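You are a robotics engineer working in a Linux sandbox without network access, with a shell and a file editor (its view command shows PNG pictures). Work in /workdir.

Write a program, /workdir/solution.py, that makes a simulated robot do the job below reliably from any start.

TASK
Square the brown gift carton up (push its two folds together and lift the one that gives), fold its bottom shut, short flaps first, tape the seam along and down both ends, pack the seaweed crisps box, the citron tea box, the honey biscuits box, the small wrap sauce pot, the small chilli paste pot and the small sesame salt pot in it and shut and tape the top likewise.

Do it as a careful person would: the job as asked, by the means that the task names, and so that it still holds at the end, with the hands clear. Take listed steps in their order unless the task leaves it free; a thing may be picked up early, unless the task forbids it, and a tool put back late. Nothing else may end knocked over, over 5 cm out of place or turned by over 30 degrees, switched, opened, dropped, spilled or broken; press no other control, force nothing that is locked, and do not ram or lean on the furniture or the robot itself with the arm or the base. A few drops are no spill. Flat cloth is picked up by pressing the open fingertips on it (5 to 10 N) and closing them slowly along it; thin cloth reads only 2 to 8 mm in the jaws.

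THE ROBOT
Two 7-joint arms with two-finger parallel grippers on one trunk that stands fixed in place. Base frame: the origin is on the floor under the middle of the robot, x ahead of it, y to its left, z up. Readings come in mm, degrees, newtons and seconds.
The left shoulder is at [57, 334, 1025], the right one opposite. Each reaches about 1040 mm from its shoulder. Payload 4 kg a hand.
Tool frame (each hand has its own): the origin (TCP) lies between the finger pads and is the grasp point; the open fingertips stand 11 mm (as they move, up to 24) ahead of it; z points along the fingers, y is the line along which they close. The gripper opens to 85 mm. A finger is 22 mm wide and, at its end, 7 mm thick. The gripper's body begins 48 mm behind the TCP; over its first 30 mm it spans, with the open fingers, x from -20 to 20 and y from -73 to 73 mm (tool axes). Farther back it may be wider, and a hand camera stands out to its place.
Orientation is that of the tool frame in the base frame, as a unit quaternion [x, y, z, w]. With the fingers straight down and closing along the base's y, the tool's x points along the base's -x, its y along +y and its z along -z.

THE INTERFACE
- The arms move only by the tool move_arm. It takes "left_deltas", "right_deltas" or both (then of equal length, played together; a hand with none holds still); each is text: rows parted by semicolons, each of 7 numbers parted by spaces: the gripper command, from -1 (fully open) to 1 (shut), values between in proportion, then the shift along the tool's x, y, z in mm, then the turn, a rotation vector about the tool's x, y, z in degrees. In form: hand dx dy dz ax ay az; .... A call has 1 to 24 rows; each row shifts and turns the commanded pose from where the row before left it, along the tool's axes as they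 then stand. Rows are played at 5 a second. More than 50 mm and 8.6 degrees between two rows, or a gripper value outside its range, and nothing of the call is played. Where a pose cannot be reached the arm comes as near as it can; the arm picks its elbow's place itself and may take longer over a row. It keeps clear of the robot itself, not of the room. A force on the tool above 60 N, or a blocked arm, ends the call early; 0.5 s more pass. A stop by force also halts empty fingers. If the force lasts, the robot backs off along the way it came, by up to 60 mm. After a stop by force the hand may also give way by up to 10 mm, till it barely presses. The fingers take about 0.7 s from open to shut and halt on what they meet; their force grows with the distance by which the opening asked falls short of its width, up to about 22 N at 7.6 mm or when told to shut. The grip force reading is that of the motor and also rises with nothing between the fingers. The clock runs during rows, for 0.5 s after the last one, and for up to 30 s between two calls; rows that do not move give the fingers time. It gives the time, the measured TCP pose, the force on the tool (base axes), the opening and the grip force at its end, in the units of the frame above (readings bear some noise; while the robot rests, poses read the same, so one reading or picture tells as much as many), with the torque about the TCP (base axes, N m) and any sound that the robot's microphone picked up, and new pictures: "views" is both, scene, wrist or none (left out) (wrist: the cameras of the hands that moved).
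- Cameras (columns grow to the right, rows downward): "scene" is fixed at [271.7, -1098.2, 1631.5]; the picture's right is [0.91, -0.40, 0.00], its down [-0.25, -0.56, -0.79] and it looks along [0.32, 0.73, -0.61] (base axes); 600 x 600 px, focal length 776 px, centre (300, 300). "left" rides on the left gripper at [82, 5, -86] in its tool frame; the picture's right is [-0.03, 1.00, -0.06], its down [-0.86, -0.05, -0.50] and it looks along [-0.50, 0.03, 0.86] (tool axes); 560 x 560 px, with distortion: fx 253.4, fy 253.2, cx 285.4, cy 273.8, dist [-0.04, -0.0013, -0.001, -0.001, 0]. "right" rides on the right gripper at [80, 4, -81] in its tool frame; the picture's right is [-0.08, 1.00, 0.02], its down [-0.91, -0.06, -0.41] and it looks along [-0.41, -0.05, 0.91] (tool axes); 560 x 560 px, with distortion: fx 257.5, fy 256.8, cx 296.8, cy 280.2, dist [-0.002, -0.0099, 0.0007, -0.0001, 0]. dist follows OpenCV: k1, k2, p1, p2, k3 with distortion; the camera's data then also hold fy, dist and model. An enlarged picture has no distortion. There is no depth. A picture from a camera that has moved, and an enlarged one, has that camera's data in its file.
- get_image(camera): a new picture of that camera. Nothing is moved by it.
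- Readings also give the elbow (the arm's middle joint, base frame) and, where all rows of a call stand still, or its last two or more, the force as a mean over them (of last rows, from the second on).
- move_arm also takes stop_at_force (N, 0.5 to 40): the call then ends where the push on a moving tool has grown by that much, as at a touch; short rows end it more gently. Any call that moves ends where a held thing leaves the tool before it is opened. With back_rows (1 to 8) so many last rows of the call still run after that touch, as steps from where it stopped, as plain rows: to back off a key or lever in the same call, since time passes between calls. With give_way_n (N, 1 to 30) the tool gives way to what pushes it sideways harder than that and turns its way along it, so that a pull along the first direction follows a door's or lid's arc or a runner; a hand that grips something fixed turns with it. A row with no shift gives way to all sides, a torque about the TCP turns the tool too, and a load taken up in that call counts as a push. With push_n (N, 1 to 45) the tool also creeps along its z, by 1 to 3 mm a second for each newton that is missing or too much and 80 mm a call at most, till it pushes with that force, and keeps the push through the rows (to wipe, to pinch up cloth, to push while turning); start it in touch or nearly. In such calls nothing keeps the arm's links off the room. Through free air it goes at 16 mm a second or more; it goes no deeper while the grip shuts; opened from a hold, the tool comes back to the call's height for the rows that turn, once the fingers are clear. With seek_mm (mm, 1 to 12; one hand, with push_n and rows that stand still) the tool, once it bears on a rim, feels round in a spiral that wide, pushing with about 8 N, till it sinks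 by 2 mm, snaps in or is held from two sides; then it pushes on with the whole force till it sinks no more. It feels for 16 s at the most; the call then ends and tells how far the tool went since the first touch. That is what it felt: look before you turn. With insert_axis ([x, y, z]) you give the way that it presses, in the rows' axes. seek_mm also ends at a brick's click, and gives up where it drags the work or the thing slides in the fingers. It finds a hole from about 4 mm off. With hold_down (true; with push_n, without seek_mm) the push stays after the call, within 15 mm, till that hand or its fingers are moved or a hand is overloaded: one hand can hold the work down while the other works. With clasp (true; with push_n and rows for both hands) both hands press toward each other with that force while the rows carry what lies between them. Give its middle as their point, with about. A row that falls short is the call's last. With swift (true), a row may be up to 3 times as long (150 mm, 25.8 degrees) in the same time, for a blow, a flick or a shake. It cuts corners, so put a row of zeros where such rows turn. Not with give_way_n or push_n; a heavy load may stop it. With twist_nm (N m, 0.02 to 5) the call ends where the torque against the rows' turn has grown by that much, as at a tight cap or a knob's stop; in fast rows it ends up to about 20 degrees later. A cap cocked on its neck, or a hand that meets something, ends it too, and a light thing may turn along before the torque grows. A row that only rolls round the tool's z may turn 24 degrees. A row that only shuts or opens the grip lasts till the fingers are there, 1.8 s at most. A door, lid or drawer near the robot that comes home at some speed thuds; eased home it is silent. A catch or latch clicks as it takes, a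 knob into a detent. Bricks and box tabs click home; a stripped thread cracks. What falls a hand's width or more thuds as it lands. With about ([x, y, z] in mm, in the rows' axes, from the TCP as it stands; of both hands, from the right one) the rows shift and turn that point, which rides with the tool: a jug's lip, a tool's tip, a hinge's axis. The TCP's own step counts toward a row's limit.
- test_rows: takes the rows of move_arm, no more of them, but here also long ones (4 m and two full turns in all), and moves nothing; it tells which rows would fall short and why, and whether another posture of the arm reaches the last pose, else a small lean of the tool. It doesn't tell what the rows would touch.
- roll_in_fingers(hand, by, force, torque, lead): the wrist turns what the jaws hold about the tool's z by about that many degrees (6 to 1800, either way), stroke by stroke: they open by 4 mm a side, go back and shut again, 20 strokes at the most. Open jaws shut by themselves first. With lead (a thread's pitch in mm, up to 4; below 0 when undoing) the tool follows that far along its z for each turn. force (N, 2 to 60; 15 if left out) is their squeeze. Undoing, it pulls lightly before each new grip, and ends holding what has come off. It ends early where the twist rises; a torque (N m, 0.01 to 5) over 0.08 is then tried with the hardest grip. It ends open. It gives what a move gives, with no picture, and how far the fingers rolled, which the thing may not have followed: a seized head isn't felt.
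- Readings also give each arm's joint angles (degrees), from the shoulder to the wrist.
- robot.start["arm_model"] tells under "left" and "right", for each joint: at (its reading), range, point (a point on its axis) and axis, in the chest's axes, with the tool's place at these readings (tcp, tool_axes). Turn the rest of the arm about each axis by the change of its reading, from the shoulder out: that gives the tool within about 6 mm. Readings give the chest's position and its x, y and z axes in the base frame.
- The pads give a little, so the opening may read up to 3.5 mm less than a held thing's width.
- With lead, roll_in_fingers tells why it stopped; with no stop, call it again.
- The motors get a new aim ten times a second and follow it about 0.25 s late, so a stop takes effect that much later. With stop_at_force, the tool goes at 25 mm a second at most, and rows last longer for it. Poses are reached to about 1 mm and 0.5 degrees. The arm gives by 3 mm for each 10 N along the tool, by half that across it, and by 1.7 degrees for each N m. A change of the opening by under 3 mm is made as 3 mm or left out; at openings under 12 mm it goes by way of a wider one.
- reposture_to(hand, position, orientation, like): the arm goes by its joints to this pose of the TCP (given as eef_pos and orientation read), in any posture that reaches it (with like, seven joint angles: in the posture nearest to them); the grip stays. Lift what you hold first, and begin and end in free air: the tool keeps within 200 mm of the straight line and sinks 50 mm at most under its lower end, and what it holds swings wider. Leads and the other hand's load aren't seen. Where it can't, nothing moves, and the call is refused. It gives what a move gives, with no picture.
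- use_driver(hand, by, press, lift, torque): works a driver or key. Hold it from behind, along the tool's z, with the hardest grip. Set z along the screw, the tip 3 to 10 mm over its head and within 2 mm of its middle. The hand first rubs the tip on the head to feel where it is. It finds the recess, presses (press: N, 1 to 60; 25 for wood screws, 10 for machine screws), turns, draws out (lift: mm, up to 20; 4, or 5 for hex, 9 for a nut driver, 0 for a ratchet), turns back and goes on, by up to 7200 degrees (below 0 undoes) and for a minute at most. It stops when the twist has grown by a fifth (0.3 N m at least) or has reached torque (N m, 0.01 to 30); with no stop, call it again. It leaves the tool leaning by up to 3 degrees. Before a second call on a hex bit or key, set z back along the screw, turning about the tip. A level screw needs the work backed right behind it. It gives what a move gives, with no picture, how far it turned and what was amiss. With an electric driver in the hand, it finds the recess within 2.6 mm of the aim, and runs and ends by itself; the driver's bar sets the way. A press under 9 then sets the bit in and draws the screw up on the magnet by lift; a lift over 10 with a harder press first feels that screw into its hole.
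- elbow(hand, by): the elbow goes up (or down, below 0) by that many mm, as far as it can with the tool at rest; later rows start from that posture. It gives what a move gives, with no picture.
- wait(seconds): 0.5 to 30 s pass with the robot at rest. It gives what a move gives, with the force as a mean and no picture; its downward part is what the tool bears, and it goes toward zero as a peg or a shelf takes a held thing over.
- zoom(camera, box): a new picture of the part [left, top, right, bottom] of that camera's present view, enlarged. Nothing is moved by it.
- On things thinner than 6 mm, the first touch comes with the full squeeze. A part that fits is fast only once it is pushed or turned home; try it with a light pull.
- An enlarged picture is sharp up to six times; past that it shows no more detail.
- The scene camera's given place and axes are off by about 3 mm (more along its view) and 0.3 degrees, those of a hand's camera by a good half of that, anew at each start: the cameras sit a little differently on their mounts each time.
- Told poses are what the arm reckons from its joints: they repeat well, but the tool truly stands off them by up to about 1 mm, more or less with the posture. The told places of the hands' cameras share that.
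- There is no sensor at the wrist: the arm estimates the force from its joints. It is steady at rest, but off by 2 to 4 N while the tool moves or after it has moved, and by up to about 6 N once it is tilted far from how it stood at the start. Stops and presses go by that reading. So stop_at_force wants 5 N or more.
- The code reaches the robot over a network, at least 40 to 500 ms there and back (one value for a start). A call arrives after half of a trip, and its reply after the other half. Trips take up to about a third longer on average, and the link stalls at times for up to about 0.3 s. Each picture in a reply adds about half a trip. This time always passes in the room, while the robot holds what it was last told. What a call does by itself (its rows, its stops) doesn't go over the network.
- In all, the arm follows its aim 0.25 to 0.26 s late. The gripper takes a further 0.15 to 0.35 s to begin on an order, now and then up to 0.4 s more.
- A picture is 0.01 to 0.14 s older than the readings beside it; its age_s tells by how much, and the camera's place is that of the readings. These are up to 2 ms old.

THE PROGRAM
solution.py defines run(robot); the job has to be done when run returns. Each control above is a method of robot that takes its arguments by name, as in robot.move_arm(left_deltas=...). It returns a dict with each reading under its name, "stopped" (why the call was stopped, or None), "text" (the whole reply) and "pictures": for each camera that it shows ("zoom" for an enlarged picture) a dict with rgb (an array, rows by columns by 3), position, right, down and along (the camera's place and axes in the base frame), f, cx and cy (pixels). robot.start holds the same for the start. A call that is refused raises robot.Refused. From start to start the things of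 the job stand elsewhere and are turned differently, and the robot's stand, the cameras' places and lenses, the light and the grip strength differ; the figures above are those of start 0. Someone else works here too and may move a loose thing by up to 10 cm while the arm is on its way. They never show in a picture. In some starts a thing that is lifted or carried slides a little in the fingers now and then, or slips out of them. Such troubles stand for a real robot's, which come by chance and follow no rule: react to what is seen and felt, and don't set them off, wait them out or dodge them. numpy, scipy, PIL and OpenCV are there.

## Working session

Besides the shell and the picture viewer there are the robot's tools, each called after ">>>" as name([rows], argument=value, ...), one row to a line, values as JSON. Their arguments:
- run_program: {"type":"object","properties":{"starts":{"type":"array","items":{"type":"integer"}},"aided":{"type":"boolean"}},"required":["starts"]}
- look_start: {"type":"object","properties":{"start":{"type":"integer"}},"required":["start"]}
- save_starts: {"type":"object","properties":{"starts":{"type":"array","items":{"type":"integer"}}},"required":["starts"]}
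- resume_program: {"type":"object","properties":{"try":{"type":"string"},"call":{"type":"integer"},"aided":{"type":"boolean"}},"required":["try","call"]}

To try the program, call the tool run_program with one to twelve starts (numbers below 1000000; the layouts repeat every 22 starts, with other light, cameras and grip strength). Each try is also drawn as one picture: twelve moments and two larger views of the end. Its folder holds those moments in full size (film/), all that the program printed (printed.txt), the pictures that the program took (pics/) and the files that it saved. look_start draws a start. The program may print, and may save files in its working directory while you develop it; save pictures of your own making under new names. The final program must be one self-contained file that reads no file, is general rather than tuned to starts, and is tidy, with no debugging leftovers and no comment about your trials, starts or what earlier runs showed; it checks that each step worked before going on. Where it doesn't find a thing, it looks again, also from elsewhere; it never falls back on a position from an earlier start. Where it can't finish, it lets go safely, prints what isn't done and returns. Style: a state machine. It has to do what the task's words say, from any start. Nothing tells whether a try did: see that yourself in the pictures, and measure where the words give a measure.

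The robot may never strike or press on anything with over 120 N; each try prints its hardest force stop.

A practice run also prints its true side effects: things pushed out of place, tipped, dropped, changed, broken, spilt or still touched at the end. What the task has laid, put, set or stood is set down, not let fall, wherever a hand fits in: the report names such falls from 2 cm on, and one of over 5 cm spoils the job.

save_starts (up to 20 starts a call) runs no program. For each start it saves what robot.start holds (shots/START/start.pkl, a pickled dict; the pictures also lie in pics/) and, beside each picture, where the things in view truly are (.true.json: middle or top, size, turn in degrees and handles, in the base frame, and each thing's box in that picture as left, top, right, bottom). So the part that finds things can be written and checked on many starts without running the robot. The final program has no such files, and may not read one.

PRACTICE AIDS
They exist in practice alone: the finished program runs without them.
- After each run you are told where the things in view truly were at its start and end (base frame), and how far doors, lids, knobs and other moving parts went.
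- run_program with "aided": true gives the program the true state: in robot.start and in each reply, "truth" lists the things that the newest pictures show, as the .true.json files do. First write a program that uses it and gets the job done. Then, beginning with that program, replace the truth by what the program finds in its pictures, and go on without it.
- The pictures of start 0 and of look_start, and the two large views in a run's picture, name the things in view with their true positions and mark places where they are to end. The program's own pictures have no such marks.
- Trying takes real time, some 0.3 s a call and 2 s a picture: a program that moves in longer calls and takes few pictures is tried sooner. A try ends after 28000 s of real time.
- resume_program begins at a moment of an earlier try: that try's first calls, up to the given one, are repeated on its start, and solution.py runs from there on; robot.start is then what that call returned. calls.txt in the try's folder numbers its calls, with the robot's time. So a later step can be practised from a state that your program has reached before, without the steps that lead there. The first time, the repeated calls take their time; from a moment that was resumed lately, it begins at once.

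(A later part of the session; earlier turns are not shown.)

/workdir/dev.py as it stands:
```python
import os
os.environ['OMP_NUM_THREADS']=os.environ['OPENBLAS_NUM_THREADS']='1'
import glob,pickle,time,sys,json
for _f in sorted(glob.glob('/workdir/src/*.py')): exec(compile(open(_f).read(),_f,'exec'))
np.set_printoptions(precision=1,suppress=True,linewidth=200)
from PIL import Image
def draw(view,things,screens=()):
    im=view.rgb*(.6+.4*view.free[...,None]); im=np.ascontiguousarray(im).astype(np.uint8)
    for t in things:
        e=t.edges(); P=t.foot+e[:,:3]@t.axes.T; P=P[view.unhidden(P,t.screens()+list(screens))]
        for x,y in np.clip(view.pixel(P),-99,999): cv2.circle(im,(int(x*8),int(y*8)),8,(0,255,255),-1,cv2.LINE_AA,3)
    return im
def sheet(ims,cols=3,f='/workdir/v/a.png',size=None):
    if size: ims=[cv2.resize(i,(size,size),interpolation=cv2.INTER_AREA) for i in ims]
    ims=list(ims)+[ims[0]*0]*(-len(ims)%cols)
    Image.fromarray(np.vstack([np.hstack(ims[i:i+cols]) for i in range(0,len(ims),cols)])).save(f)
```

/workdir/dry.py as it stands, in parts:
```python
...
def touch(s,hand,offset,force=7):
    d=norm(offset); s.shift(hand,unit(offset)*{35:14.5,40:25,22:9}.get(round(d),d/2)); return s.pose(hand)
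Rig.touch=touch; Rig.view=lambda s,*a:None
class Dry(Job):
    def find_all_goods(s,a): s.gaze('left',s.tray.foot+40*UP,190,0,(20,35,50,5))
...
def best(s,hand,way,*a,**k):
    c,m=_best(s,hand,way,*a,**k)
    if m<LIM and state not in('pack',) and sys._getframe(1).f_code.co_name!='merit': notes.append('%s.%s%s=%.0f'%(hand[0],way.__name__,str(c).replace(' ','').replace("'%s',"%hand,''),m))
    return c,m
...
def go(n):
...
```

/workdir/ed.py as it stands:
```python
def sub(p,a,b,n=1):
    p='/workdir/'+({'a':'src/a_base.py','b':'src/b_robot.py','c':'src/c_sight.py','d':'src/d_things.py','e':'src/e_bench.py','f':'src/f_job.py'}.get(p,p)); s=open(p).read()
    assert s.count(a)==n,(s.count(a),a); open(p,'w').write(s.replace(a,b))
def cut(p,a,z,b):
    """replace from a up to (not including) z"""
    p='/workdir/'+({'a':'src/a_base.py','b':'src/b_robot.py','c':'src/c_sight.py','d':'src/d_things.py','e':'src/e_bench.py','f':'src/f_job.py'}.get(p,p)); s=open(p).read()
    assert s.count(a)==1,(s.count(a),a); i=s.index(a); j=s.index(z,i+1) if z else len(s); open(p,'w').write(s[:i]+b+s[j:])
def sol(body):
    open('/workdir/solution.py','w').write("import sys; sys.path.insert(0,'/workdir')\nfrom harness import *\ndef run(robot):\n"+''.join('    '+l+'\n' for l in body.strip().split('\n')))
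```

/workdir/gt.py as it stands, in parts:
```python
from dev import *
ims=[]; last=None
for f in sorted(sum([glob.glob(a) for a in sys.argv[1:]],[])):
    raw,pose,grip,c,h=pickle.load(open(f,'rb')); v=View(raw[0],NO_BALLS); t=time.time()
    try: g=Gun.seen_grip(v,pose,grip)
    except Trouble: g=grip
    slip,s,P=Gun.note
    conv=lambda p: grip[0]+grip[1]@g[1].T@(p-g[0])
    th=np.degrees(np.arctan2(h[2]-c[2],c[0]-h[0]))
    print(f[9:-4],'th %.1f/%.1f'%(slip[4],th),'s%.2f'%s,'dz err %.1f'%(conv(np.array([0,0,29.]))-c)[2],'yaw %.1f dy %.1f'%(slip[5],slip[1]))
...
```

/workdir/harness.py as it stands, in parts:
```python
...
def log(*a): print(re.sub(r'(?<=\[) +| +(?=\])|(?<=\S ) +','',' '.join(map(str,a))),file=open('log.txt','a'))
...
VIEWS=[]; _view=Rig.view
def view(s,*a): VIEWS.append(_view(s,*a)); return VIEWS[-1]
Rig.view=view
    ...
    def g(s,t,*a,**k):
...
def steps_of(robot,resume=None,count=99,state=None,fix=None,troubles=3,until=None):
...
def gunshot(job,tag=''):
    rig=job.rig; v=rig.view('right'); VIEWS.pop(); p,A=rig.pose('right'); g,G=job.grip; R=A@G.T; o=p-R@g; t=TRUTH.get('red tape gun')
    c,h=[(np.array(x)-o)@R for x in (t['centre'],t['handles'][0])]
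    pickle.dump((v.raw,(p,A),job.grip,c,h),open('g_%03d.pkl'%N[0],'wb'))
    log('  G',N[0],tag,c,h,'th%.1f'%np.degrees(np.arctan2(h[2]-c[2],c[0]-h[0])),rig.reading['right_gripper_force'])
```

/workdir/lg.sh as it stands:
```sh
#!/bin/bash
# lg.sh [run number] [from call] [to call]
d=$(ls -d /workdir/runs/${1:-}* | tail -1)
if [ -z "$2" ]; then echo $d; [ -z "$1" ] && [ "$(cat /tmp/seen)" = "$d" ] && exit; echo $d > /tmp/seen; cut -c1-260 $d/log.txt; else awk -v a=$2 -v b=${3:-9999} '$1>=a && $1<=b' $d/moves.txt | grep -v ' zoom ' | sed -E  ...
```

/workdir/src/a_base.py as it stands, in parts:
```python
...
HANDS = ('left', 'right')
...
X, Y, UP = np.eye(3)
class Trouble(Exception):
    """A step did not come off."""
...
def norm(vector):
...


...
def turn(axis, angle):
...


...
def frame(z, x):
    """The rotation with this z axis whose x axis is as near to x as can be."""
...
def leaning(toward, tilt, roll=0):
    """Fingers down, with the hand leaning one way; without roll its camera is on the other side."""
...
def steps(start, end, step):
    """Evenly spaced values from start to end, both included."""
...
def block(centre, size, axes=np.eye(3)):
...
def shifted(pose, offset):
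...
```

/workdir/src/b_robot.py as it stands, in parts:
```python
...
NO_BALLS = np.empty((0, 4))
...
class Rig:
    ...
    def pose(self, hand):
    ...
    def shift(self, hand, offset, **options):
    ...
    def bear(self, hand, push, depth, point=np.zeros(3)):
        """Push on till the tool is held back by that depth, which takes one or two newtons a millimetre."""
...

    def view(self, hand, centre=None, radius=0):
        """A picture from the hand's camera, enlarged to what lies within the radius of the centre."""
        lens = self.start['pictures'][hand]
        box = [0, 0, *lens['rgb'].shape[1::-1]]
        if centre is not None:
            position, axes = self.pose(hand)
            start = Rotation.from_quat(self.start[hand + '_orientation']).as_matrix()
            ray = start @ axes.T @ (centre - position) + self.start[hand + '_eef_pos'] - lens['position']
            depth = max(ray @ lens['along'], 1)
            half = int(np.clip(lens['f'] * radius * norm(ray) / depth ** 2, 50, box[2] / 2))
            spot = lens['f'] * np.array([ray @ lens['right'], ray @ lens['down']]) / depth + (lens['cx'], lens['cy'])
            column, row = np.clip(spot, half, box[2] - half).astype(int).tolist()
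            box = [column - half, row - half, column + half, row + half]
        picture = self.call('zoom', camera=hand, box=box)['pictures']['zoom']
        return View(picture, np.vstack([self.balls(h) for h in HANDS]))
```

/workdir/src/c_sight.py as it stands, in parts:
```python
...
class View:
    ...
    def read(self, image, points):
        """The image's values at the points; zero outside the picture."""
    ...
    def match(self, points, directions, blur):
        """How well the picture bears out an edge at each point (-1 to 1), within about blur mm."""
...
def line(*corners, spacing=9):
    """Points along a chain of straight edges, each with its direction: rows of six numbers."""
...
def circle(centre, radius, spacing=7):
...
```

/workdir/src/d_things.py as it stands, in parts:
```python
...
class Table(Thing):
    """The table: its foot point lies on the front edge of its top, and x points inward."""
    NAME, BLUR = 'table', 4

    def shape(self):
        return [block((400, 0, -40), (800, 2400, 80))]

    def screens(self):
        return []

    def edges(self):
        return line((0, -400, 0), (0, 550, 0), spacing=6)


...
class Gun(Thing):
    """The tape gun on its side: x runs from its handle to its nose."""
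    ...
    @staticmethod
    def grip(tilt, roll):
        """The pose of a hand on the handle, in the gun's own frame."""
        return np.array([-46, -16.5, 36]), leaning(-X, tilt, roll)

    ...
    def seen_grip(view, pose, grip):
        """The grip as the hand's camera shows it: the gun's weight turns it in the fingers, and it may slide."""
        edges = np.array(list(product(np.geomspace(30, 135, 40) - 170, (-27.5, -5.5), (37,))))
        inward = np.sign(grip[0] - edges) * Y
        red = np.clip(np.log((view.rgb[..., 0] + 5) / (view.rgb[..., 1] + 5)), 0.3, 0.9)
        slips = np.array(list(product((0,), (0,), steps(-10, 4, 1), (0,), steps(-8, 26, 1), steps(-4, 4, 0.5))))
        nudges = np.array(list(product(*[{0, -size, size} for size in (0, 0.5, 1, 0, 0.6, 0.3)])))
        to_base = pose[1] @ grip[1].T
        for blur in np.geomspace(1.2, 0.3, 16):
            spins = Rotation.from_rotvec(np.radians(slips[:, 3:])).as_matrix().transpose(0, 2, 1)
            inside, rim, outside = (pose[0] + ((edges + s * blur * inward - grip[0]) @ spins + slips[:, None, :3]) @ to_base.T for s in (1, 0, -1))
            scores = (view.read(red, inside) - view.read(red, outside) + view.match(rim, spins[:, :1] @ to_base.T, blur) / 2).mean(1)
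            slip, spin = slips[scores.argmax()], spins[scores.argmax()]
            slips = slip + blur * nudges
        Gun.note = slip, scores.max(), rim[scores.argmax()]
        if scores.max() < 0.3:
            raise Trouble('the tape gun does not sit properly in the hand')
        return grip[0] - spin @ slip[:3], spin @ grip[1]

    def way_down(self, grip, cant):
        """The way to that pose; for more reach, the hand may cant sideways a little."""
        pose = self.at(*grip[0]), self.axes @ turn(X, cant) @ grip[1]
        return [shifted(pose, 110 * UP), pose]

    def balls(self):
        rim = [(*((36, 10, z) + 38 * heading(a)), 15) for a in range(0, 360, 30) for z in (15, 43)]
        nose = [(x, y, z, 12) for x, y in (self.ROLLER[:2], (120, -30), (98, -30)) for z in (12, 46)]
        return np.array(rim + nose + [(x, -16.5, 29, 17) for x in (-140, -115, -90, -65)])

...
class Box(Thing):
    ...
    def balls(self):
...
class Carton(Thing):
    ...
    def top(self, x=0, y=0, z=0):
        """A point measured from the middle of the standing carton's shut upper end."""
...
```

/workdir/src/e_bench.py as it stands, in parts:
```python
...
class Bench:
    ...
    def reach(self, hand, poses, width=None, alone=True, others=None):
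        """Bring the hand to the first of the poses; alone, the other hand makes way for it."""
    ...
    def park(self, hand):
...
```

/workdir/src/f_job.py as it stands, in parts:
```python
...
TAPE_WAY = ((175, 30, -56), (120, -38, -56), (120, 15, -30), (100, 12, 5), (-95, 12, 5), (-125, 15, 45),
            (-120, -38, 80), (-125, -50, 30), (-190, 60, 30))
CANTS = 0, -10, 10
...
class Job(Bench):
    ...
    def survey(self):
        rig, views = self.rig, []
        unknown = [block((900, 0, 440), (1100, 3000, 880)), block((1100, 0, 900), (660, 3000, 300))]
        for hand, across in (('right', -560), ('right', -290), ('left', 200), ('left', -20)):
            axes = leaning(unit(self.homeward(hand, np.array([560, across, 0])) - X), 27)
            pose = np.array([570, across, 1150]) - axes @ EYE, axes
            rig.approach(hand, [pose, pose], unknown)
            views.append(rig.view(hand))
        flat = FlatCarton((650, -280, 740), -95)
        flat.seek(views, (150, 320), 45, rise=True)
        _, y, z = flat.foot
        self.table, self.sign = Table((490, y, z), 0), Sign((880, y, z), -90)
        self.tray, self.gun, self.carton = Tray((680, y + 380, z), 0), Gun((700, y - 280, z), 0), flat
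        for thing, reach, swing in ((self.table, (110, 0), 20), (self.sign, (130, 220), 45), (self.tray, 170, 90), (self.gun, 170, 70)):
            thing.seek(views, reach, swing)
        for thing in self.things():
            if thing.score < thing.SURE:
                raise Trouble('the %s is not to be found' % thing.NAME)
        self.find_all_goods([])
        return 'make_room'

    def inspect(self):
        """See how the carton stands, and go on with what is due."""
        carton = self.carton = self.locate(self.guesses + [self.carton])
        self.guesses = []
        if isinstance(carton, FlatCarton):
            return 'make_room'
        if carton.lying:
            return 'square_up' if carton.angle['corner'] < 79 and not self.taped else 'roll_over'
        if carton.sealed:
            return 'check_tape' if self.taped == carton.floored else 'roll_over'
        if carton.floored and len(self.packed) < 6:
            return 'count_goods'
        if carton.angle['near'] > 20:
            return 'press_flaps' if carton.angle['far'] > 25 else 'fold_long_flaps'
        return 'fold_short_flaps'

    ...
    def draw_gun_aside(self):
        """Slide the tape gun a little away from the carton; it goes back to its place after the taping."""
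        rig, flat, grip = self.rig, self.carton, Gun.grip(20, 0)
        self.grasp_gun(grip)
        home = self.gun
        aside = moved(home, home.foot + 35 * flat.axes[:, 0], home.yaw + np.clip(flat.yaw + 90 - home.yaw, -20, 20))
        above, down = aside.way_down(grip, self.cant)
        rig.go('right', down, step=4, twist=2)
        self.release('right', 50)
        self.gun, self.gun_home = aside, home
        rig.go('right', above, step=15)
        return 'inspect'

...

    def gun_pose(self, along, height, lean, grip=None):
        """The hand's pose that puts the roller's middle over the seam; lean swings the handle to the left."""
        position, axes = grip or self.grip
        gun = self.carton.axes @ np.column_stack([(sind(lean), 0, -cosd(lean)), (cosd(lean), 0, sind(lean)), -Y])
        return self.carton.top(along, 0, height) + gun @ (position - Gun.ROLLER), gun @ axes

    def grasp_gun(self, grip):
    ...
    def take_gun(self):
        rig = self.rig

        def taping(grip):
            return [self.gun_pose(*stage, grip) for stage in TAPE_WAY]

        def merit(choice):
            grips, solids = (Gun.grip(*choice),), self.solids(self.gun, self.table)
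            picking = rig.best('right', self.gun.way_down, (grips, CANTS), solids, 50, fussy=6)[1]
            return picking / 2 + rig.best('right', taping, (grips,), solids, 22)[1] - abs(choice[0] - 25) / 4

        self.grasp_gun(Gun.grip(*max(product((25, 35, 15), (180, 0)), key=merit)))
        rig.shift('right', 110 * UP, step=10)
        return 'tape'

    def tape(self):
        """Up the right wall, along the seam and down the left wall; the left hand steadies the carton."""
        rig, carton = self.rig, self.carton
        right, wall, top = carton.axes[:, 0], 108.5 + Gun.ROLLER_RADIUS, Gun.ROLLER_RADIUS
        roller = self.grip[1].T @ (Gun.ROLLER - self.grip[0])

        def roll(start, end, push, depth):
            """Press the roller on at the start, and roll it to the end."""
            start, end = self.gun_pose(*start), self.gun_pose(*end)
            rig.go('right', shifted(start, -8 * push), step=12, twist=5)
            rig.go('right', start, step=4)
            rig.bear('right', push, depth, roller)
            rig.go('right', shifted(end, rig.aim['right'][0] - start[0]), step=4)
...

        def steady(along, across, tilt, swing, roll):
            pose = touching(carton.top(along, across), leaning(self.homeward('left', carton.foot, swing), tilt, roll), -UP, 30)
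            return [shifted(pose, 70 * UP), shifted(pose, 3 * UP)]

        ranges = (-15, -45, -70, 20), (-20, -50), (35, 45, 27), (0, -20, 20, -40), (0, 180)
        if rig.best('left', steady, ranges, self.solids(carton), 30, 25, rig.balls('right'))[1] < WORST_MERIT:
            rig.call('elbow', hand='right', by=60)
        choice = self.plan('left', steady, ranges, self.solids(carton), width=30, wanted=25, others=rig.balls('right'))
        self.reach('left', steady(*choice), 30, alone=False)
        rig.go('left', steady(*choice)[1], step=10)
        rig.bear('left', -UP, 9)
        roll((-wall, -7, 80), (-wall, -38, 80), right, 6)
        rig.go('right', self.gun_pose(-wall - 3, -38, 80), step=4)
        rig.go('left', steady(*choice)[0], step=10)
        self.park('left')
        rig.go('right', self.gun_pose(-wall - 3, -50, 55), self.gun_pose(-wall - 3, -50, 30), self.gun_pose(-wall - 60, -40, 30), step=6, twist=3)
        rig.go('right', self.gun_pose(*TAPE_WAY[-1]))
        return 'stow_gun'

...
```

```bash
cd /workdir
cat > e1.py <<'EOF'
from ed import *
cut('d','''        edges = np.array(list(product(np.geomspace(30''','''    def way_down(self, grip, cant):''','''        sides = np.vstack([line(*[(x - 170, y, 38.5) for x in np.geomspace(30, 135, 21)]) for y in (-27.5, -5.5)])
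        ends = [line((x, y, z), (x, y + 11, z), spacing=1) for x, y, z in ((-153, -22, 22), (-23, -22, 44), (-38, 10, 0))]
        edges = np.vstack([sides, *ends, circle((36, 10, 5), 52.5, 2)[50:75]])
        points = edges[:, :3] - grip[0]
        inward = -np.sign(points) * Y * (np.arange(len(edges)) < len(sides))[:, None]
        red = np.clip(2 * np.log((view.rgb[..., 0] + 5) / (view.rgb[..., 1] + 5)), 0.6, 1.8)
        slips = np.array(list(product(steps(-4, 14, 3), (1,), steps(-6, 2, 2), (0,), steps(-14, 14, 1), (-1, 0, 1))))
        nudges = np.array(list(product(*[{0, -size, size} for size in (1, 0.7, 1, 0, 0.6, 0.4)])))
        to_base = grip[1] @ pose[1].T
        for blur in np.geomspace(1.2, 0.25, 14):
            spins = Rotation.from_rotvec(np.radians(slips[:, 3:])).as_matrix().transpose(0, 2, 1)
            inside, rim, outside = (pose[0] + ((points + s * blur * inward) @ spins + slips[:, None, :3]) @ to_base for s in (1, 0, -1))
            scores = view.read(red, inside) - view.read(red, outside) + view.match(rim, edges[:, 3:] @ spins @ to_base, blur)
            scores = scores.mean(1) - 0.006 * norm(slips)
            slip, spin = slips[scores.argmax()], spins[scores.argmax()]
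            slips = slip + blur * nudges
        Gun.note = slip, scores.max(), rim[scores.argmax()]
        if scores.max() < 0.35 or abs(slip[4]) > 12:
            raise Trouble('the tape gun has turned too far in the fingers')
        return grip[0] - spin @ slip[:3], spin @ grip[1]

''')
sub('d','''    def grip(tilt, roll):
        """The pose of a hand on the handle, in the gun's own frame."""
        return np.array([-46, -16.5, 36]), leaning(-X, tilt, roll)''','''    def grip(tilt):
        """The pose of a hand on the handle, in the gun's own frame; its camera looks along the handle."""
        return np.array([-42, -16.5, 36]), leaning(-X, tilt, 180)''')
sub('d','''        nose = [(x, y, z, 12) for x, y in (self.ROLLER[:2], (120, -30), (98, -30)) for z in (12, 46)]''',
'''        nose = [(x, y, z, 12) for x, y in (self.ROLLER[:2], (120, -30), (98, -30)) for z in (-50, -20, 12, 46)]''')
sub('d','''    def balls(self):
        rim = ''','''    def balls(self):
        """They leave room for the nose to droop."""
        rim = ''')
sub('d','''    NAME, BLUR = 'table', 4

    def shape(self):
        return [block((400, 0, -40), (800, 2400, 80))]
''','''    NAME, BLUR = 'table', 4
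    ends = ()

    def shape(self):
        """Beyond either end of the work, other furniture may rise above the top."""
        return [block((400, 0, -40), (800, 2400, 80))] + [block((200, y + 400 * np.sign(y), 0), (1600, 800, 440)) for y in self.ends]
''')
sub('b','''    def view(self, hand, centre=None, radius=0):''','''    def view(self, hand, centre=None, radius=0, masked=True):''')
sub('b','''np.vstack([self.balls(h) for h in HANDS]))''','''np.vstack([self.balls(h) for h in HANDS]) if masked else NO_BALLS)''')
sub('f','''        self.find_all_goods([])
''','''        self.table.ends = [(thing.foot - self.table.foot) @ self.table.axes[:, 1] + more for thing, more in ((self.gun, -170), (self.tray, 400))]
        self.find_all_goods([])
''')
sub('f','Gun.grip(20, 0)','Gun.grip(25)')
cut('f','''        def merit(choice):
            grips''','''        rig.shift('right', 110 * UP, step=10)''','''        def merit(tilt):
            grips, solids = (Gun.grip(tilt),), self.solids(self.gun, self.table)
            picking = rig.best('right', self.gun.way_down, (grips, CANTS), solids, 50, fussy=6)[1]
            return picking / 2 + rig.best('right', taping, (grips,), solids, 22)[1] - abs(tilt - 25)

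        self.grasp_gun(Gun.grip(max((25, 20, 15, 30), key=merit)))
''')
cut('f','''    def gun_pose(self''','''        gun = self.carton.axes''','''    def gun_pose(self, along, height, lean, grip):
        """The hand's pose that puts the roller's middle over the seam; lean swings the handle to the left."""
        position, axes = grip
''')
cut('f','''        roller = self.grip[1].T''','''        def steady(''','''        self.reach('right', [self.gun_pose(*stage, self.grip) for stage in TAPE_WAY], alone=False, others=NO_BALLS)
        grip = Gun.seen_grip(rig.view('right', masked=False), rig.pose('right'), self.grip)
        roller = grip[1].T @ (Gun.ROLLER - grip[0])

        def lead(*stages, **options):
            rig.go('right', *[self.gun_pose(*stage, grip) for stage in stages], **options)

        def roll(push, depth, stroke):
            rig.bear('right', push, depth, roller)
            rig.shift('right', stroke, step=4)

        lead((wall + 25, -38, -56))
        lead((wall, -38, -56), step=5)
        roll(-right, 6, 31 * UP)
        lead((wall + 6, -7, -56), (wall + 3, top + 6, -30), (99, top + 8, 5), (99, top + 4, 5), (99, top, 5), step=8, twist=5)
        roll(-UP, 5, -119 * right)
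        carton.sealed = True
        rig.shift('left', 60 * UP - 20 * right, step=10)
        self.park('left')
        roll(-UP, 5, -75 * right)
        lead((-95, top + 8, 5), (-wall - 6, top + 8, 45), (-wall - 8, -7, 80), step=8, twist=5)

''')
cut('f','''        roll((-wall, -7, 80)''','''        return 'stow_gun\'''','''        lead((-wall, -7, 80), step=4)
        roll(right, 6, -31 * UP)
        lead((-wall - 3, -38, 80), step=4)
        rig.go('left', steady(*choice)[0], step=10)
        self.park('left')
        lead((-wall - 3, -50, 55), (-wall - 3, -50, 30), (-wall - 60, -40, 30), step=6, twist=3)
        lead(TAPE_WAY[-1])
''')
sub('f','''        rig.go('right', shifted(down, 25 * UP), step=12)
        rig.touch('right', -40 * UP)''','''        rig.go('right', shifted(down, 6 * UP), step=6)
        rig.touch('right', -25 * UP)''')
sub('dry.py','40:25,','25:6,')
sub('dry.py',"state='make_room'; out","j.table.ends=[(t.foot-j.table.foot)@j.table.axes[:,1]+m for t,m in((j.gun,-170),(j.tray,400))]; state='make_room'; out")
open('harness.py','a').write('''_sg=Gun.seen_grip
def sg(v,pose,grip):
    try: return _sg(v,pose,grip)
    finally:
        t=TRUTH.get('red tape gun'); th=''; c=h=None
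        if t: R=pose[1]@grip[1].T; c,h=[(np.array(x)-pose[0])@R+grip[0] for x in (t['centre'],t['handles'][0])]; th='true %s %.1f'%(c,np.degrees(np.arctan2(h[2]-c[2],c[0]-h[0])))
        pickle.dump((v.raw,pose,grip,c,h),open('g_%03d.pkl'%N[0],'wb')); log('  ',N[0],'grip',Gun.note[0],'s=%.2f'%Gun.note[1],th)
Gun.seen_grip=staticmethod(sg)
''')
sol('''
steps_of(robot,('043_start41',119),until='roll_over',count=6)
''')
EOF
./py e1.py; ./py gt.py 'runs/045*/g_*.pkl' | awk '{printf "%s %s %s | ", $3,$4,$7}'; ./py dry.py 2>&1 | cut -c1-330
```

```text
-0.3/-0.0 s0.81 0.3 | 1.2/1.0 s0.85 0.2 | 1.4/2.6 s0.53 1.4 | 3.1/2.8 s0.75 -1.0 | 1.9/3.0 s0.57 -0.7 | 0.0/23.2 s0.03 19.0 | -4.9/-0.2 s0.49 1.8 | 0.0/-0.1 s0.88 0.8 | 0.2/0.3 s0.70 0.9 | 0.2/-0.9 s0.80 -0.5 | -0.3/-0.3 s0.65 -1.4 | 0.7/0.5 s0.84 0.3 | -0.1/0.1 s0.89 -0.7 | -0.0/-0.2 s0.94 -0.7 | -0.1/0.5 s0.74 -0.7 | 0.6/0.1 s0.81 -1.5 | -2.2/0.6 s0.67 0.9 | 0.6/0.4 s0.95 -1.5 | 0.7/-0.0 s0.89 1.1 | 0.4/0.1 s0.95 1.6 | 0.8/-0.2 s0.75 0.1 | 0.5/-0.1 s0.86 1.5 | -1.0/0.1 s0.76 1.4 | 0.6/-0.4 s0.92 0.4 | 0.4/-0.6 s0.77 -2.0 | 0.8/-0.2 s0.89 -1.5 | -16.1/-16.5 s0.66 -16.2 | -15.5/-16.8 s0.68 -15.4 | -14.1/-16.2 s0.43 -16.0 | 1.0/15.3 s0.19 6.8 | multiprocessing.pool.RemoteTraceback: 
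"""
Traceback (most recent call last):
  File "/workdir/dry.py", line 60, in go
    nxt=getattr(j,state)()
  File "/workdir/src/f_job.py", line 407, in tape
    grip = Gun.seen_grip(rig.view('right', masked=False), rig.pose('right'), self.grip)
                         ~~~~~~~~^^^^^^^^^^^^^^^^^^^^^^^
TypeError: <lambda>() got an unexpected keyword argument 'masked'
"""

The above exception was the direct cause of the following exception:

Traceback (most recent call last):
  File "/workdir/dry.py", line 76, in <module>
    Pool(2).map(go,[int(a) for a in sys.argv[1:]] or range(22),1)
    ~~~~~~~~~~~^^^^^^^^^^^^^^^^^^^^^^^^^^^^^^^^^^^^^^^^^^^^^^^^^^
TypeError: <lambda>() got an unexpected keyword argument 'masked'
```

>>> resume_program(try="043_start41", call=119, aided=true)

```text
start 41: the program ran to its end; ended at 312 s after 9 calls; force stops 0; side effects: gift carton back bottom is still touched; gift carton front bottom is still touched; gift gun is still touched; picture: runs/047_start41/film.png
truly, at the start (base frame, mm): brown gift carton middle [670.0, -205.0, 732.0], turned -111.0 degrees; seaweed crisps box middle [623.0, 172.0, 752.0], turned 11.0 degrees; brown gift carton inside top [633.0, -190.0, 814.0], turned -111.0 degrees; citron tea box middle [643.0, 3.0, 752.0], turned -6.0 degrees; honey biscuits box middle [629.0, 98.0, 752.0], turned 166.0 degrees; small wrap sauce pot middle [702.0, 169.0, 752.0], turned -91.0 degrees; small chilli paste pot middle [706.0, 86.0, 752.0], turned -53.0 degrees; small sesame salt pot middle [735.0, 21.0, 752.0], turned 173.0 degrees; brown gift carton back bottom flap middle [532.0, -323.0, 742.0], turned to 0.0 degrees (shut 90.0, open 0.0); brown gift carton right bottom flap middle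 [527.0, -348.0, 735.0], turned to -0.0 degrees (shut 90.0, open 0.0); brown gift carton front bottom flap middle [590.0, -174.0, 732.0], turned to 0.0 degrees (shut 90.0, open 0.0); brown gift carton left bottom flap middle [602.0, -152.0, 739.0], turned to 0.0 degrees (shut 90.0, open 0.0); brown gift carton back wall middle [613.0, -354.0, 742.0], turned to 178.0 degrees (shut 90.0, open 0.0); goods tray middle [664.0, 96.0, 736.0], turned 7.0 degrees; brown gift carton left wall middle [679.0, -181.0, 739.0], turned to 2.0 degrees (shut 90.0, open 0.0); brown gift carton back top flap middle [693.0, -385.0, 742.0], turned to 0.0 degrees (shut 90.0, open 0.0)
truly, at the end (base frame, mm): brown gift carton middle [565.0, -249.0, 857.0], turned -91.0 degrees; seaweed crisps box middle [623.0, 172.0, 752.0], turned 11.0 degrees; citron tea box middle [643.0, 3.0, 752.0], turned -6.0 degrees; honey biscuits box middle [629.0, 98.0, 752.0], turned 166.0 degrees; small wrap sauce pot middle [702.0, 169.0, 752.0], turned -91.0 degrees; small chilli paste pot middle [706.0, 86.0, 752.0], turned -53.0 degrees; small sesame salt pot middle [735.0, 21.0, 752.0], turned 173.0 degrees; brown gift carton left bottom flap middle [646.0, -187.0, 899.0], turned to 89.7 degrees (shut 90.0, open 0.0); brown gift carton front bottom flap middle [605.0, -249.0, 903.0], turned to 88.9 degrees (shut 90.0, open 0.0); red tape gun middle [644.0, -574.0, 967.0], turned 86.0 degrees; brown gift carton left wall middle [648.0, -146.0, 857.0], turned to 87.6 degrees (shut 90.0, open 0.0); brown gift carton back bottom flap middle [687.0, -257.0, 903.0], turned to 89.1 degrees (shut 90.0, open 0.0); brown gift carton back wall middle [728.0, -258.0, 857.0], turned to 92.4 degrees (shut 90.0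, open 0.0); brown gift carton right bottom flap middle [647.0, -319.0, 899.0], turned to 89.7 degrees (shut 90.0, open 0.0); brown gift carton left top flap middle [648.0, -146.0, 775.0], turned to -0.0 degrees (shut 90.0, open 0.0); brown gift carton right wall middle [645.0, -360.0, 857.0], turned to 87.6 degrees (shut 90.0, open 0.0)
truly, parts that move: brown gift carton back bottom flap turns from 90 (shut) to 0 (open) degrees: 0 at the start, 0 to 90 on the way, 89.1 at the end; brown gift carton right bottom flap turns from 90 (shut) to 0 (open) degrees: -0 at the start, -0 to 91.1 on the way, 89.7 at the end; brown gift carton front bottom flap turns from 90 (shut) to 0 (open) degrees: 0 at the start, -0.5 to 88.9 on the way, 88.9 at the end; brown gift carton left bottom flap turns from 90 (shut) to 0 (open) degrees: 0 at the start, 0 to 91.1 on the way, 89.7 at the end; brown gift carton back wall turns from 90 (shut) to 0 (open) degrees: 178 at the start, 45 to 178 on the way, 92.4 at the end; brown gift carton left wall turns from 90 (shut) to 0 (open) degrees: 2 at the start, 2 to 135 on the way, 87.6 at the end; brown gift carton back top flap turns from 90 (shut) to 0 (open) degrees: 0 at the start, 0 to 3.1 on the way, 2.8 at the end; brown gift carton front top flap turns from 90 (shut) to 0 (open) degrees: 0 at the start, -0.5 to 1 on the way, 0.1 at the end
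```

```bash
cd /workdir; ./lg.sh
```

```text
/workdir/runs/047_start41
119 TAKE_GUN t=283 real=307
   123 confirm tape gun [736. -545.8 729.2] 0.9 s=0.57 err [-2. 1.2 -0.8] -0
126 TAPE t=303 real=339
FAILED 128 TypeError("view() got an unexpected keyword argument 'masked'") tape:407
128 !TAPE t=312 real=356
```

```bash
cd /workdir; cat > e1.py <<'EOF'
from ed import *
sub('harness.py','def view(s,*a): VIEWS.append(_view(s,*a))','def view(s,*a,**k): VIEWS.append(_view(s,*a,**k))')
sub('dry.py','Rig.view=lambda s,*a:None','''Rig.view=lambda s,*a,**k:None
DROOP=float(os.environ.get('DROOP',0)); Gun.seen_grip=staticmethod(lambda v,p,g:(g[0],turn(Y,-DROOP)@g[1]))''')
sub('d','''            slip, spin = slips[scores.argmax()], spins[scores.argmax()]
            slips = slip + blur * nudges
''','''            slip, spin = slips[scores.argmax()], spins[scores.argmax()]
            slips = np.vstack(slips[np.argsort(-scores)[:int(25 * blur)], None] + blur * nudges)
''')
sub('d','np.geomspace(1.2, 0.25, 14)','np.geomspace(1.2, 0.25, 7)')
EOF
./py e1.py; time ./py gt.py 'runs/045*/g_*.pkl' | awk '{printf "%s %s %s | ", $3,$4,$7}'; DROOP=6 ./py dry.py 2>&1 | cut -c1-330
```

```text
-0.2/-0.0 s0.81 0.3 | 1.1/1.0 s0.86 0.1 | 2.9/2.6 s0.63 -1.2 | 3.1/2.8 s0.77 -0.9 | 2.5/3.0 s0.57 -0.7 | -0.1/23.2 s0.03 19.0 | 0.2/-0.2 s0.73 0.4 | 0.3/-0.1 s0.89 0.5 | 0.7/0.3 s0.73 -0.1 | 0.7/-0.9 s0.80 -1.4 | -1.2/-0.3 s0.66 -0.4 | 0.9/0.5 s0.85 0.1 | 0.6/0.1 s0.91 -2.2 | 0.5/-0.2 s0.96 -1.8 | 0.7/0.5 s0.78 -1.2 | 0.9/0.1 s0.79 -1.7 | 0.9/0.6 s0.70 -0.7 | 0.5/0.4 s0.94 -1.3 | 0.8/-0.0 s0.87 1.0 | 0.5/0.1 s0.96 1.3 | 0.5/-0.2 s0.81 0.9 | 0.6/-0.1 s0.88 1.6 | -0.2/0.1 s0.78 1.7 | 0.3/-0.4 s0.96 1.1 | -0.0/-0.6 s0.73 -1.0 | 0.7/-0.2 s0.89 -1.3 | -16.1/-16.5 s0.66 -16.2 | -15.4/-16.8 s0.68 -15.4 | -14.2/-16.2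 s0.43 -16.0 | 1.7/15.3 s0.19 6.8 | 0 19s {'move': 239, 'repo': 129} [ 655.6 -245.6] -90 make_room: m-6|tape: armgap 17[22, 79, 421] ease -16('r', [85, 107, 101, 60, -27, 57, -4], 440)
1 23s {'move': 221, 'repo': 131} [ 593.5 -343.2] -90 make_room: m-32|make_room: m-7 [ 10. -20.] 5|make_room: m0|tape: armgap 16[-4, -6, 440]
2 17s {'move': 230, 'repo': 127} [ 647.1 -270.5] -90 make_room: m0|tape: armgap 17[22, 79, 421] ease -15('r', [88, 107, 99, 68, -27, 52, -2], 440)
3 18s {'move': 211, 'repo': 121} [ 588.8 -369.5] -90 make_room: m-5|tape: l.steadyNone=-inf elbow armgap 17[22, 79, 421]
4 18s {'repo': 125, 'move': 224} [ 663.2 -225.1] -90 make_room: m-8 [0. 0.] 25|make_room: m0|tape: armgap 17[22, 79, 421] ease -13('r', [82, 105, 98, 53, -21, 60, -9], 440)
5 17s {'move': 230, 'repo': 132} [ 663.6 -153.7] -85 make_room: m0|tape: armgap 17[22, 79, 421] ease -13('r', [83, 104, 99, 43, -21, 66, -10], 440)
6 17s {'move': 230, 'repo': 132} [ 634.  -249.7] -90 make_room: m-6|tape: ease -53('r', [-14, 5, -11, 115, 90, 0, -83], 420)|tape: armgap 17[22, 79, 421] ease -17('r', [88, 108, 103, 65, -30, 57, -1], 440)
7 20s {'repo': 133, 'move': 223} [ 643.  -347.9] -90 make_room: m-7 [-10.   0.] -10|make_room: m0|tape: armgap 19[22, 79, 421] ease -22('r', [91, 113, 100, 85, -40, 42, 8], 440)
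8 20s {'repo': 138, 'move': 233} [ 661.4 -205.4] -90 make_room: m-7 [-20.   0.] -10|make_room: m0|tape: armgap 17[22, 79, 421] ease -12('r', [81, 104, 98, 46, -20, 65, -10], 440)
9 17s {'move': 230, 'repo': 136} [ 660.7 -208.3] -90 make_room: m0|tape: armgap 17[22, 79, 421] ease -12('r', [81, 104, 98, 48, -20, 64, -10], 440)
10 20s {'repo': 125, 'move': 233} [ 640.1 -198.3] -90 make_room: m-8 [  0. -30.] 10|make_room: m0|tape: armgap 17[22, 79, 421]
11 20s {'repo': 128, 'move': 223} [ 658.4 -314.2] -90 make_room: m-7 [10.  0.] 10|make_room: m0|tape: ease -4('r', [88, 98, 95, 79, -20, 41, 2], 441)|roll_over: r.way(0,(48,1),5)=-32 r.way(16,(55,-1),5)=-22|tape: armgap 17[22, 79, 421] ease -14('r', [88, 106, 93, 76, -23, 43, -3], 440)
12 16s {'move': 220, 'repo': 128} [ 639.1 -249.7] -90 make_room: m-5|tape: armgap 17[22, 79, 421] ease -18('r', [87, 109, 103, 64, -31, 57, -1], 440)
13 20s {'repo': 142, 'move': 233} [650.5 -70.1] -80 make_room: m-7 [  0. -10.] -10|make_room: m0|tape: ease 3('r', [84, 91, 81, 33, 2, 71, -13], 441)|tape: armgap 17[22, 79, 421] ease -9('r', [82, 101, 97, 28, -15, 74, -14], 440)
14 19s {'repo': 129, 'move': 233} [ 652.1 -220.5] -90 make_room: m-7 [10. 10.] 0|make_room: m0|tape: armgap 17[22, 79, 421]
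15 20s {'repo': 131, 'move': 233} [ 658.9 -121.5] -80 make_room: m-24 [80.  0.] 0|make_room: m-15|tape: ease -3('r', [91, 96, 95, 54, -14, 58, -5], 440)|roll_over: r.way(0,(55,-1),5)=-68 r.way(16,(55,-1),5)=-21|tape: armgap 17[22, 79, 421] ease -11('r', [89, 103, 95, 49, -17, 60, -11], 440)
16 19s {'repo': 126, 'move': 214} [ 633.9 -268.2] -90 make_room: m-9 [10. 30.] 30|make_room: m0|tape: ease 4('r', [-33, 6, -27, 115, 87, 0, -77], 420)|tape: armgap 17[22, 79, 421] ease -19('r', [89, 110, 103, 69, -33, 54, 1], 440)
17 24s {'move': 229, 'repo': 143} [ 633.8 -378.4] -90 make_room: m-2|roll_over: r.way(0,(55,-1),5)=-21|tape: armgap 17[22, 79, 421]
18 17s {'move': 221, 'repo': 128} [ 629.9 -114.6] -85 make_room: m-2|tape: ease -2('r', [85, 95, 96, 39, -13, 72, -7], 440)|tape: armgap 17[22, 79, 421]
19 19s {'repo': 128, 'move': 224} [ 637.9 -255.9] -90 make_room: m-7 [0. 0.] 10|make_room: m0|tape: armgap 17[22, 79, 421]
20 20s {'repo': 132, 'move': 224} [ 625.8 -328.6] -90 make_room: m-8 [0. 0.] 25|make_room: m0|tape: ease 3('r', [93, 92, 83, 86, -2, 36, -12], 440)|tape: armgap 17[22, 79, 421]
21 20s {'repo': 132, 'move': 224} [ 627.6 -303.3] -90 make_room: m-7 [-20.   0.] -5|make_room: m0|tape: armgap 17[22, 79, 421]
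real	0m20.632s
user	0m19.630s
sys	0m1.313s
```

>>> resume_program(try="043_start41", call=119, aided=true)

```text
start 41: the program ran to its end; ended at 455 s after 67 calls; force stops 0; side effects: gift carton back bottom is still touched; gift carton front bottom is still touched; picture: runs/048_start41/film.png
truly, at the start (base frame, mm): brown gift carton middle [670.0, -205.0, 732.0], turned -111.0 degrees; seaweed crisps box middle [623.0, 172.0, 752.0], turned 11.0 degrees; brown gift carton inside top [633.0, -190.0, 814.0], turned -111.0 degrees; citron tea box middle [643.0, 3.0, 752.0], turned -6.0 degrees; honey biscuits box middle [629.0, 98.0, 752.0], turned 166.0 degrees; small wrap sauce pot middle [702.0, 169.0, 752.0], turned -91.0 degrees; small chilli paste pot middle [706.0, 86.0, 752.0], turned -53.0 degrees; small sesame salt pot middle [735.0, 21.0, 752.0], turned 173.0 degrees; brown gift carton back bottom flap middle [532.0, -323.0, 742.0], turned to 0.0 degrees (shut 90.0, open 0.0); brown gift carton right bottom flap middle [527.0, -348.0, 735.0], turned to -0.0 degrees (shut 90.0, open 0.0); brown gift carton front bottom flap middle [590.0, -174.0, 732.0], turned to 0.0 degrees (shut 90.0, open 0.0); brown gift carton left bottom flap middle [602.0, -152.0, 739.0], turned to 0.0 degrees (shut 90.0, open 0.0); brown gift carton back wall middle [613.0, -354.0, 742.0], turned to 178.0 degrees (shut 90.0, open 0.0); goods tray middle [664.0, 96.0, 736.0], turned 7.0 degrees; brown gift carton left wall middle [679.0, -181.0, 739.0], turned to 2.0 degrees (shut 90.0, open 0.0); brown gift carton back top flap middle [693.0, -385.0, 742.0], turned to 0.0 degrees (shut 90.0, open 0.0)
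truly, at the end (base frame, mm): brown gift carton middle [564.0, -252.0, 857.0], turned -90.0 degrees; seaweed crisps box middle [623.0, 172.0, 752.0], turned 11.0 degrees; brown gift carton inside top [646.0, -253.0, 897.0], turned -90.0 degrees; citron tea box middle [643.0, 3.0, 752.0], turned -6.0 degrees; honey biscuits box middle [629.0, 98.0, 752.0], turned 166.0 degrees; small wrap sauce pot middle [702.0, 169.0, 752.0], turned -91.0 degrees; small chilli paste pot middle [706.0, 86.0, 752.0], turned -53.0 degrees; small sesame salt pot middle [735.0, 21.0, 752.0], turned 173.0 degrees; brown gift carton left bottom flap middle [645.0, -190.0, 899.0], turned to 89.9 degrees (shut 90.0, open 0.0); brown gift carton front bottom flap middle [605.0, -253.0, 902.0], turned to 90.2 degrees (shut 90.0, open 0.0); brown gift carton left wall middle [647.0, -149.0, 857.0], turned to 87.6 degrees (shut 90.0, open 0.0); brown gift carton back bottom flap middle [687.0, -260.0, 903.0], turned to 90.1 degrees (shut 90.0, open 0.0); brown gift carton back wall middle [728.0, -260.0, 857.0], turned to 92.4 degrees (shut 90.0, open 0.0); brown gift carton right bottom flap middle [647.0, -322.0, 899.0], turned to 89.9 degrees (shut 90.0, open 0.0); brown gift carton left top flap middle [647.0, -149.0, 775.0], turned to -0.0 degrees (shut 90.0, open 0.0); brown gift carton front top flap middle [565.0, -252.0, 771.0], turned to 0.4 degrees (shut 90.0, open 0.0)
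truly, parts that move: brown gift carton back bottom flap turns from 90 (shut) to 0 (open) degrees: 0 at the start, 0 to 90.1 on the way, 90.1 at the end; brown gift carton right bottom flap turns from 90 (shut) to 0 (open) degrees: -0 at the start, -0 to 90 on the way, 89.9 at the end; brown gift carton front bottom flap turns from 90 (shut) to 0 (open) degrees: 0 at the start, 0 to 90.2 on the way, 90.2 at the end; brown gift carton left bottom flap turns from 90 (shut) to 0 (open) degrees: 0 at the start, 0 to 90 on the way, 89.9 at the end; brown gift carton back wall turns from 90 (shut) to 0 (open) degrees: 178 at the start, 92.4 to 178 on the way, 92.4 at the end; brown gift carton left wall turns from 90 (shut) to 0 (open) degrees: 2 at the start, 2 to 87.6 on the way, 87.6 at the end; brown gift carton back top flap turns from 90 (shut) to 0 (open) degrees: 0 at the start, 0 to 2.6 on the way, 1 at the end; brown gift carton right wall turns from 90 (shut) to 0 (open) degrees: 87.6 at the start, 87.6 to 87.6 on the way, 87.6 at the end
The tape does not cover the seam and both ends; taping again.
```

```bash
cd /workdir; ./lg.sh
```

```text
/workdir/runs/048_start41
119 TAKE_GUN t=283 real=3
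   123 confirm tape gun [736.4 -545.7 729.2] 0.9 s=0.57 err [-1.6 1.3 -0.8] -0
126 TAPE t=302 real=33
   129 grip [4.1 -0. 0. 0. 5.4 1.3] s=0.56 true [2.3 1.5 24.8] 6.2
   132 roll:414 heard: rip
   134 roll:415 heard: rip, rip
   136 lead:411 heard: rip
   138 roll:415 heard: rip, rip, rip
   139 roll:415 heard: rip
   143 roll:415 heard: rip, rip
   163 lead:411 heard: snap
163 STOW_GUN t=399 real=196
169 INSPECT t=416 real=219
   176 locate carton [646.9 -255.8 729.2] -90.2 s=0.37 l=90 r=90 n=90 f=90 c=88 err [1.4 0.2 -1.8] bb=90.1 fb=90.2 lb=89.9 rb=89.9 lw=87.6 rw=87.6
176 CHECK_TAPE t=431 real=232
180 PRESS_FLAPS t=438 real=239
186 TAKE_GUN t=455 real=251
```

```bash
cd /workdir; ./lg.sh 048 130 169; ls runs/048*/
```

```text
130 move lead:411 r p[636. -574. 941.] lag[0. -0.1 0.2] F[-0.2 -1.7 -3.8] w22.1/21.2 
131 move lead:411 r p[636.6 -549. 940.6] lag[0.3 -0.1 -0.2] F[1.2 -2. -4.8] w22.1/20.6 
132 move roll:414 r p[636.2 -546.7 940.6] lag[-0.2 -3.8 -0.2] F[2.1 -5.9 -4.4] w22.1/20.8 heard: rip 
133 move roll:414 r p[636.6 -546.2 941.1] lag[0.1 -4.9 0.3] F[1.9 -6.3 -4.2] w22.1/20.9 
134 move roll:415 r p[635.6 -545.3 971.2] lag[-0.9 -4. -0.6] F[-0.3 -6.6 -7.5] w22.1/20.7 heard: rip, rip 
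135 move lead:411 r p[637.5 -442.1 1087.5] lag[-0.4 0.7 1.3] F[-0.4 -4. -3.] w22.1/20.7 
136 move lead:411 r p[639.1 -369.4 1105.4] lag[0.1 1.1 1.4] F[-1. 0.8 -1.2] w22.1/21.2 heard: rip 
137 move roll:414 r p[638.7 -369.6 1105.2] lag[-0.3 0.9 4.8] F[-1.4 0.2 5.] w22.1/20.7 
138 move roll:415 r p[640.8 -275.2 1104.9] lag[0.4 0.1 4.5] F[-1.4 -2.4 4.6] w22.1/20.7 heard: rip, rip, rip 
139 move roll:415 r p[641.6 -250.4 1104.9] lag[0.9 1.1 4.5] F[-2.2 -2.5 5.1] w22.1/21.2 heard: rip 
140 move tape:423 l p[645.3 -170.4 969.1] lag[0. 0.8 -0.6] F[-0.3 0.4 1.6] w84.9/0.0 
141 repo tape:424 l p[467.6 506.9 1087.5] lag F[1.2 0.2 -3.4] w84.9/0.0 
142 repo tape:424 l p[438.6 525.1 1084.3] lag F[0.8 0.1 -1.] w84.9/0.0 
143 move roll:415 r p[643.2 -176.2 1104.8] lag[1.4 0.3 4.4] F[-0.7 -0.5 7.5] w22.1/20.6 heard: rip, rip 
144 move lead:411 r p[644.8 -14.6 1071.3] lag[0.6 0.2 -1.1] F[-0.7 -1.8 -3.5] w22.1/20.8 
145 move lead:411 r p[645.5 54.3 961.1] lag[0.3 0.9 -0.2] F[-2.4 0.4 -4.7] w22.1/21.1 
146 move tape:436 l p[439.5 525.1 1084.2] lag[0.4 -0.2 -0.4] F[-0.3 0.2 0.3] w29.9/0.1 
147 repo tape:436 l p[794.7 0.5 1163.4] lag F[0.9 2. -1.2] w29.9/0.1 
148 repo tape:436 l p[791.3 -33. 1164.8] lag F[2.5 1.6 -1.] w29.9/0.1 
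149 repo tape:436 l p[615.5 -229. 997.7] lag F[-0.1 0.7 -1.5] w29.9/0.0 
150 move tape:437 l p[614.8 -229. 931.] lag[-0.2 -0.1 0.1] F[2.4 1.4 -0.7] w29.9/0.1 
151 move tape:438 l p[615.4 -229.3 929.6] lag[0.4 -0.4 7.6] F[1.6 2.9 6.5] w29.9/0.1 
152 move tape:438 l p[615.4 -229.3 929.5] lag[0.4 -0.4 8.9] F[2.3 2.7 7.4] w29.9/0.5 
153 move lead:411 r p[644.6 46.8 960.5] lag[-0.5 1.4 -0.8] F[0. 2.1 -3.8] w22.1/20.8 
154 move roll:414 r p[644.5 42.1 961.1] lag[-0.5 1.1 -0.2] F[-0.9 1.3 -3.7] w22.1/21.2 
155 move roll:414 r p[643.7 40.8 961.4] lag[-1.3 4.5 0.1] F[0. 4.1 -3.3] w22.1/20.3 
156 move roll:415 r p[643.7 39.9 930.5] lag[-1.3 3.6 0.2] F[-0.3 4.2 -2.2] w22.1/20.7 
157 move lead:411 r p[644.1 49.4 930.2] lag[-1.1 1. -0.1] F[-0.4 -0.4 -3.8] w22.1/21.0 
158 move tape:442 l p[614.7 -228.4 998.] lag[-0.3 0.5 0.1] F[2. -0.2 0.5] w29.9/0.1 
159 repo tape:443 l p[697.4 -64.5 1060.6] lag F[0.2 2.1 -0.8] w29.9/0.0 
160 repo tape:443 l p[439.6 524.9 1084.6] lag F[1.4 -0.3 -1.6] w29.9/0.0 
161 move lead:411 r p[643.4 -50.7 1021.6] lag[-0.3 0.5 -0.6] F[-0.7 -0.6 -3.1] w22.1/21.3 
162 move lead:411 r p[644.7 -9.2 1041.1] lag[0.4 -0.1 -0.6] F[-1. -1.2 -3.8] w22.1/21.0 
163 move lead:411 r p[645.1 0.1 1139.8] lag[0.7 -0.3 -1.9] F[-1.5 -1. -4.8] w22.1/20.4 heard: snap 
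164 repo stow_gun:451 r p[820.6 -340.4 1226.1] lag F[-1.8 0.5 -4.5] w22.1/20.9 
165 repo stow_gun:451 r p[694. -563.8 874.4] lag F[-0.9 1.1 -2.9] w22.1/20.9 
166 move stow_gun:452 r p[695.1 -563.6 772.4] lag[0.4 -0.2 1.2] F[-0.9 -0.1 -0.6] w22.1/20.5 
167 move stow_gun:453 r p[694.7 -563.8 766.7] lag[0. -0.4 20.5] F[-2.1 0.4 -1.3] w22.1/20.5 stopped in row 6 (right hand): the force on the tool changed by as much as was asked; the commanded pose now lies on t
168 move stow_gun:454 r p[694.8 -563.3 766.6] lag[0.1 0.5 -0.1] F[-2.1 0.4 0.] w49.7/0.1 
169 move stow_gun:456 r p[696.1 -562.1 874.2] lag[1.4 1.3 -1.] F[0.2 0. -0.6] w49.7/0.2 
calls.txt
ck_119.pkl
ck_126.pkl
ck_163.pkl
ck_169.pkl
ck_176.pkl
ck_180.pkl
ck_186.pkl
film
film.png
g_129.pkl
log.txt
moves.txt
o_123_confirm.jpg
o_163_tape.jpg
o_176_locate.jpg
o_180_check_tape.jpg
pics
printed.txt
solution.py
v_123_confirm.pkl
v_163_tape.pkl
v_176_locate.pkl
v_180_check_tape.pkl
```

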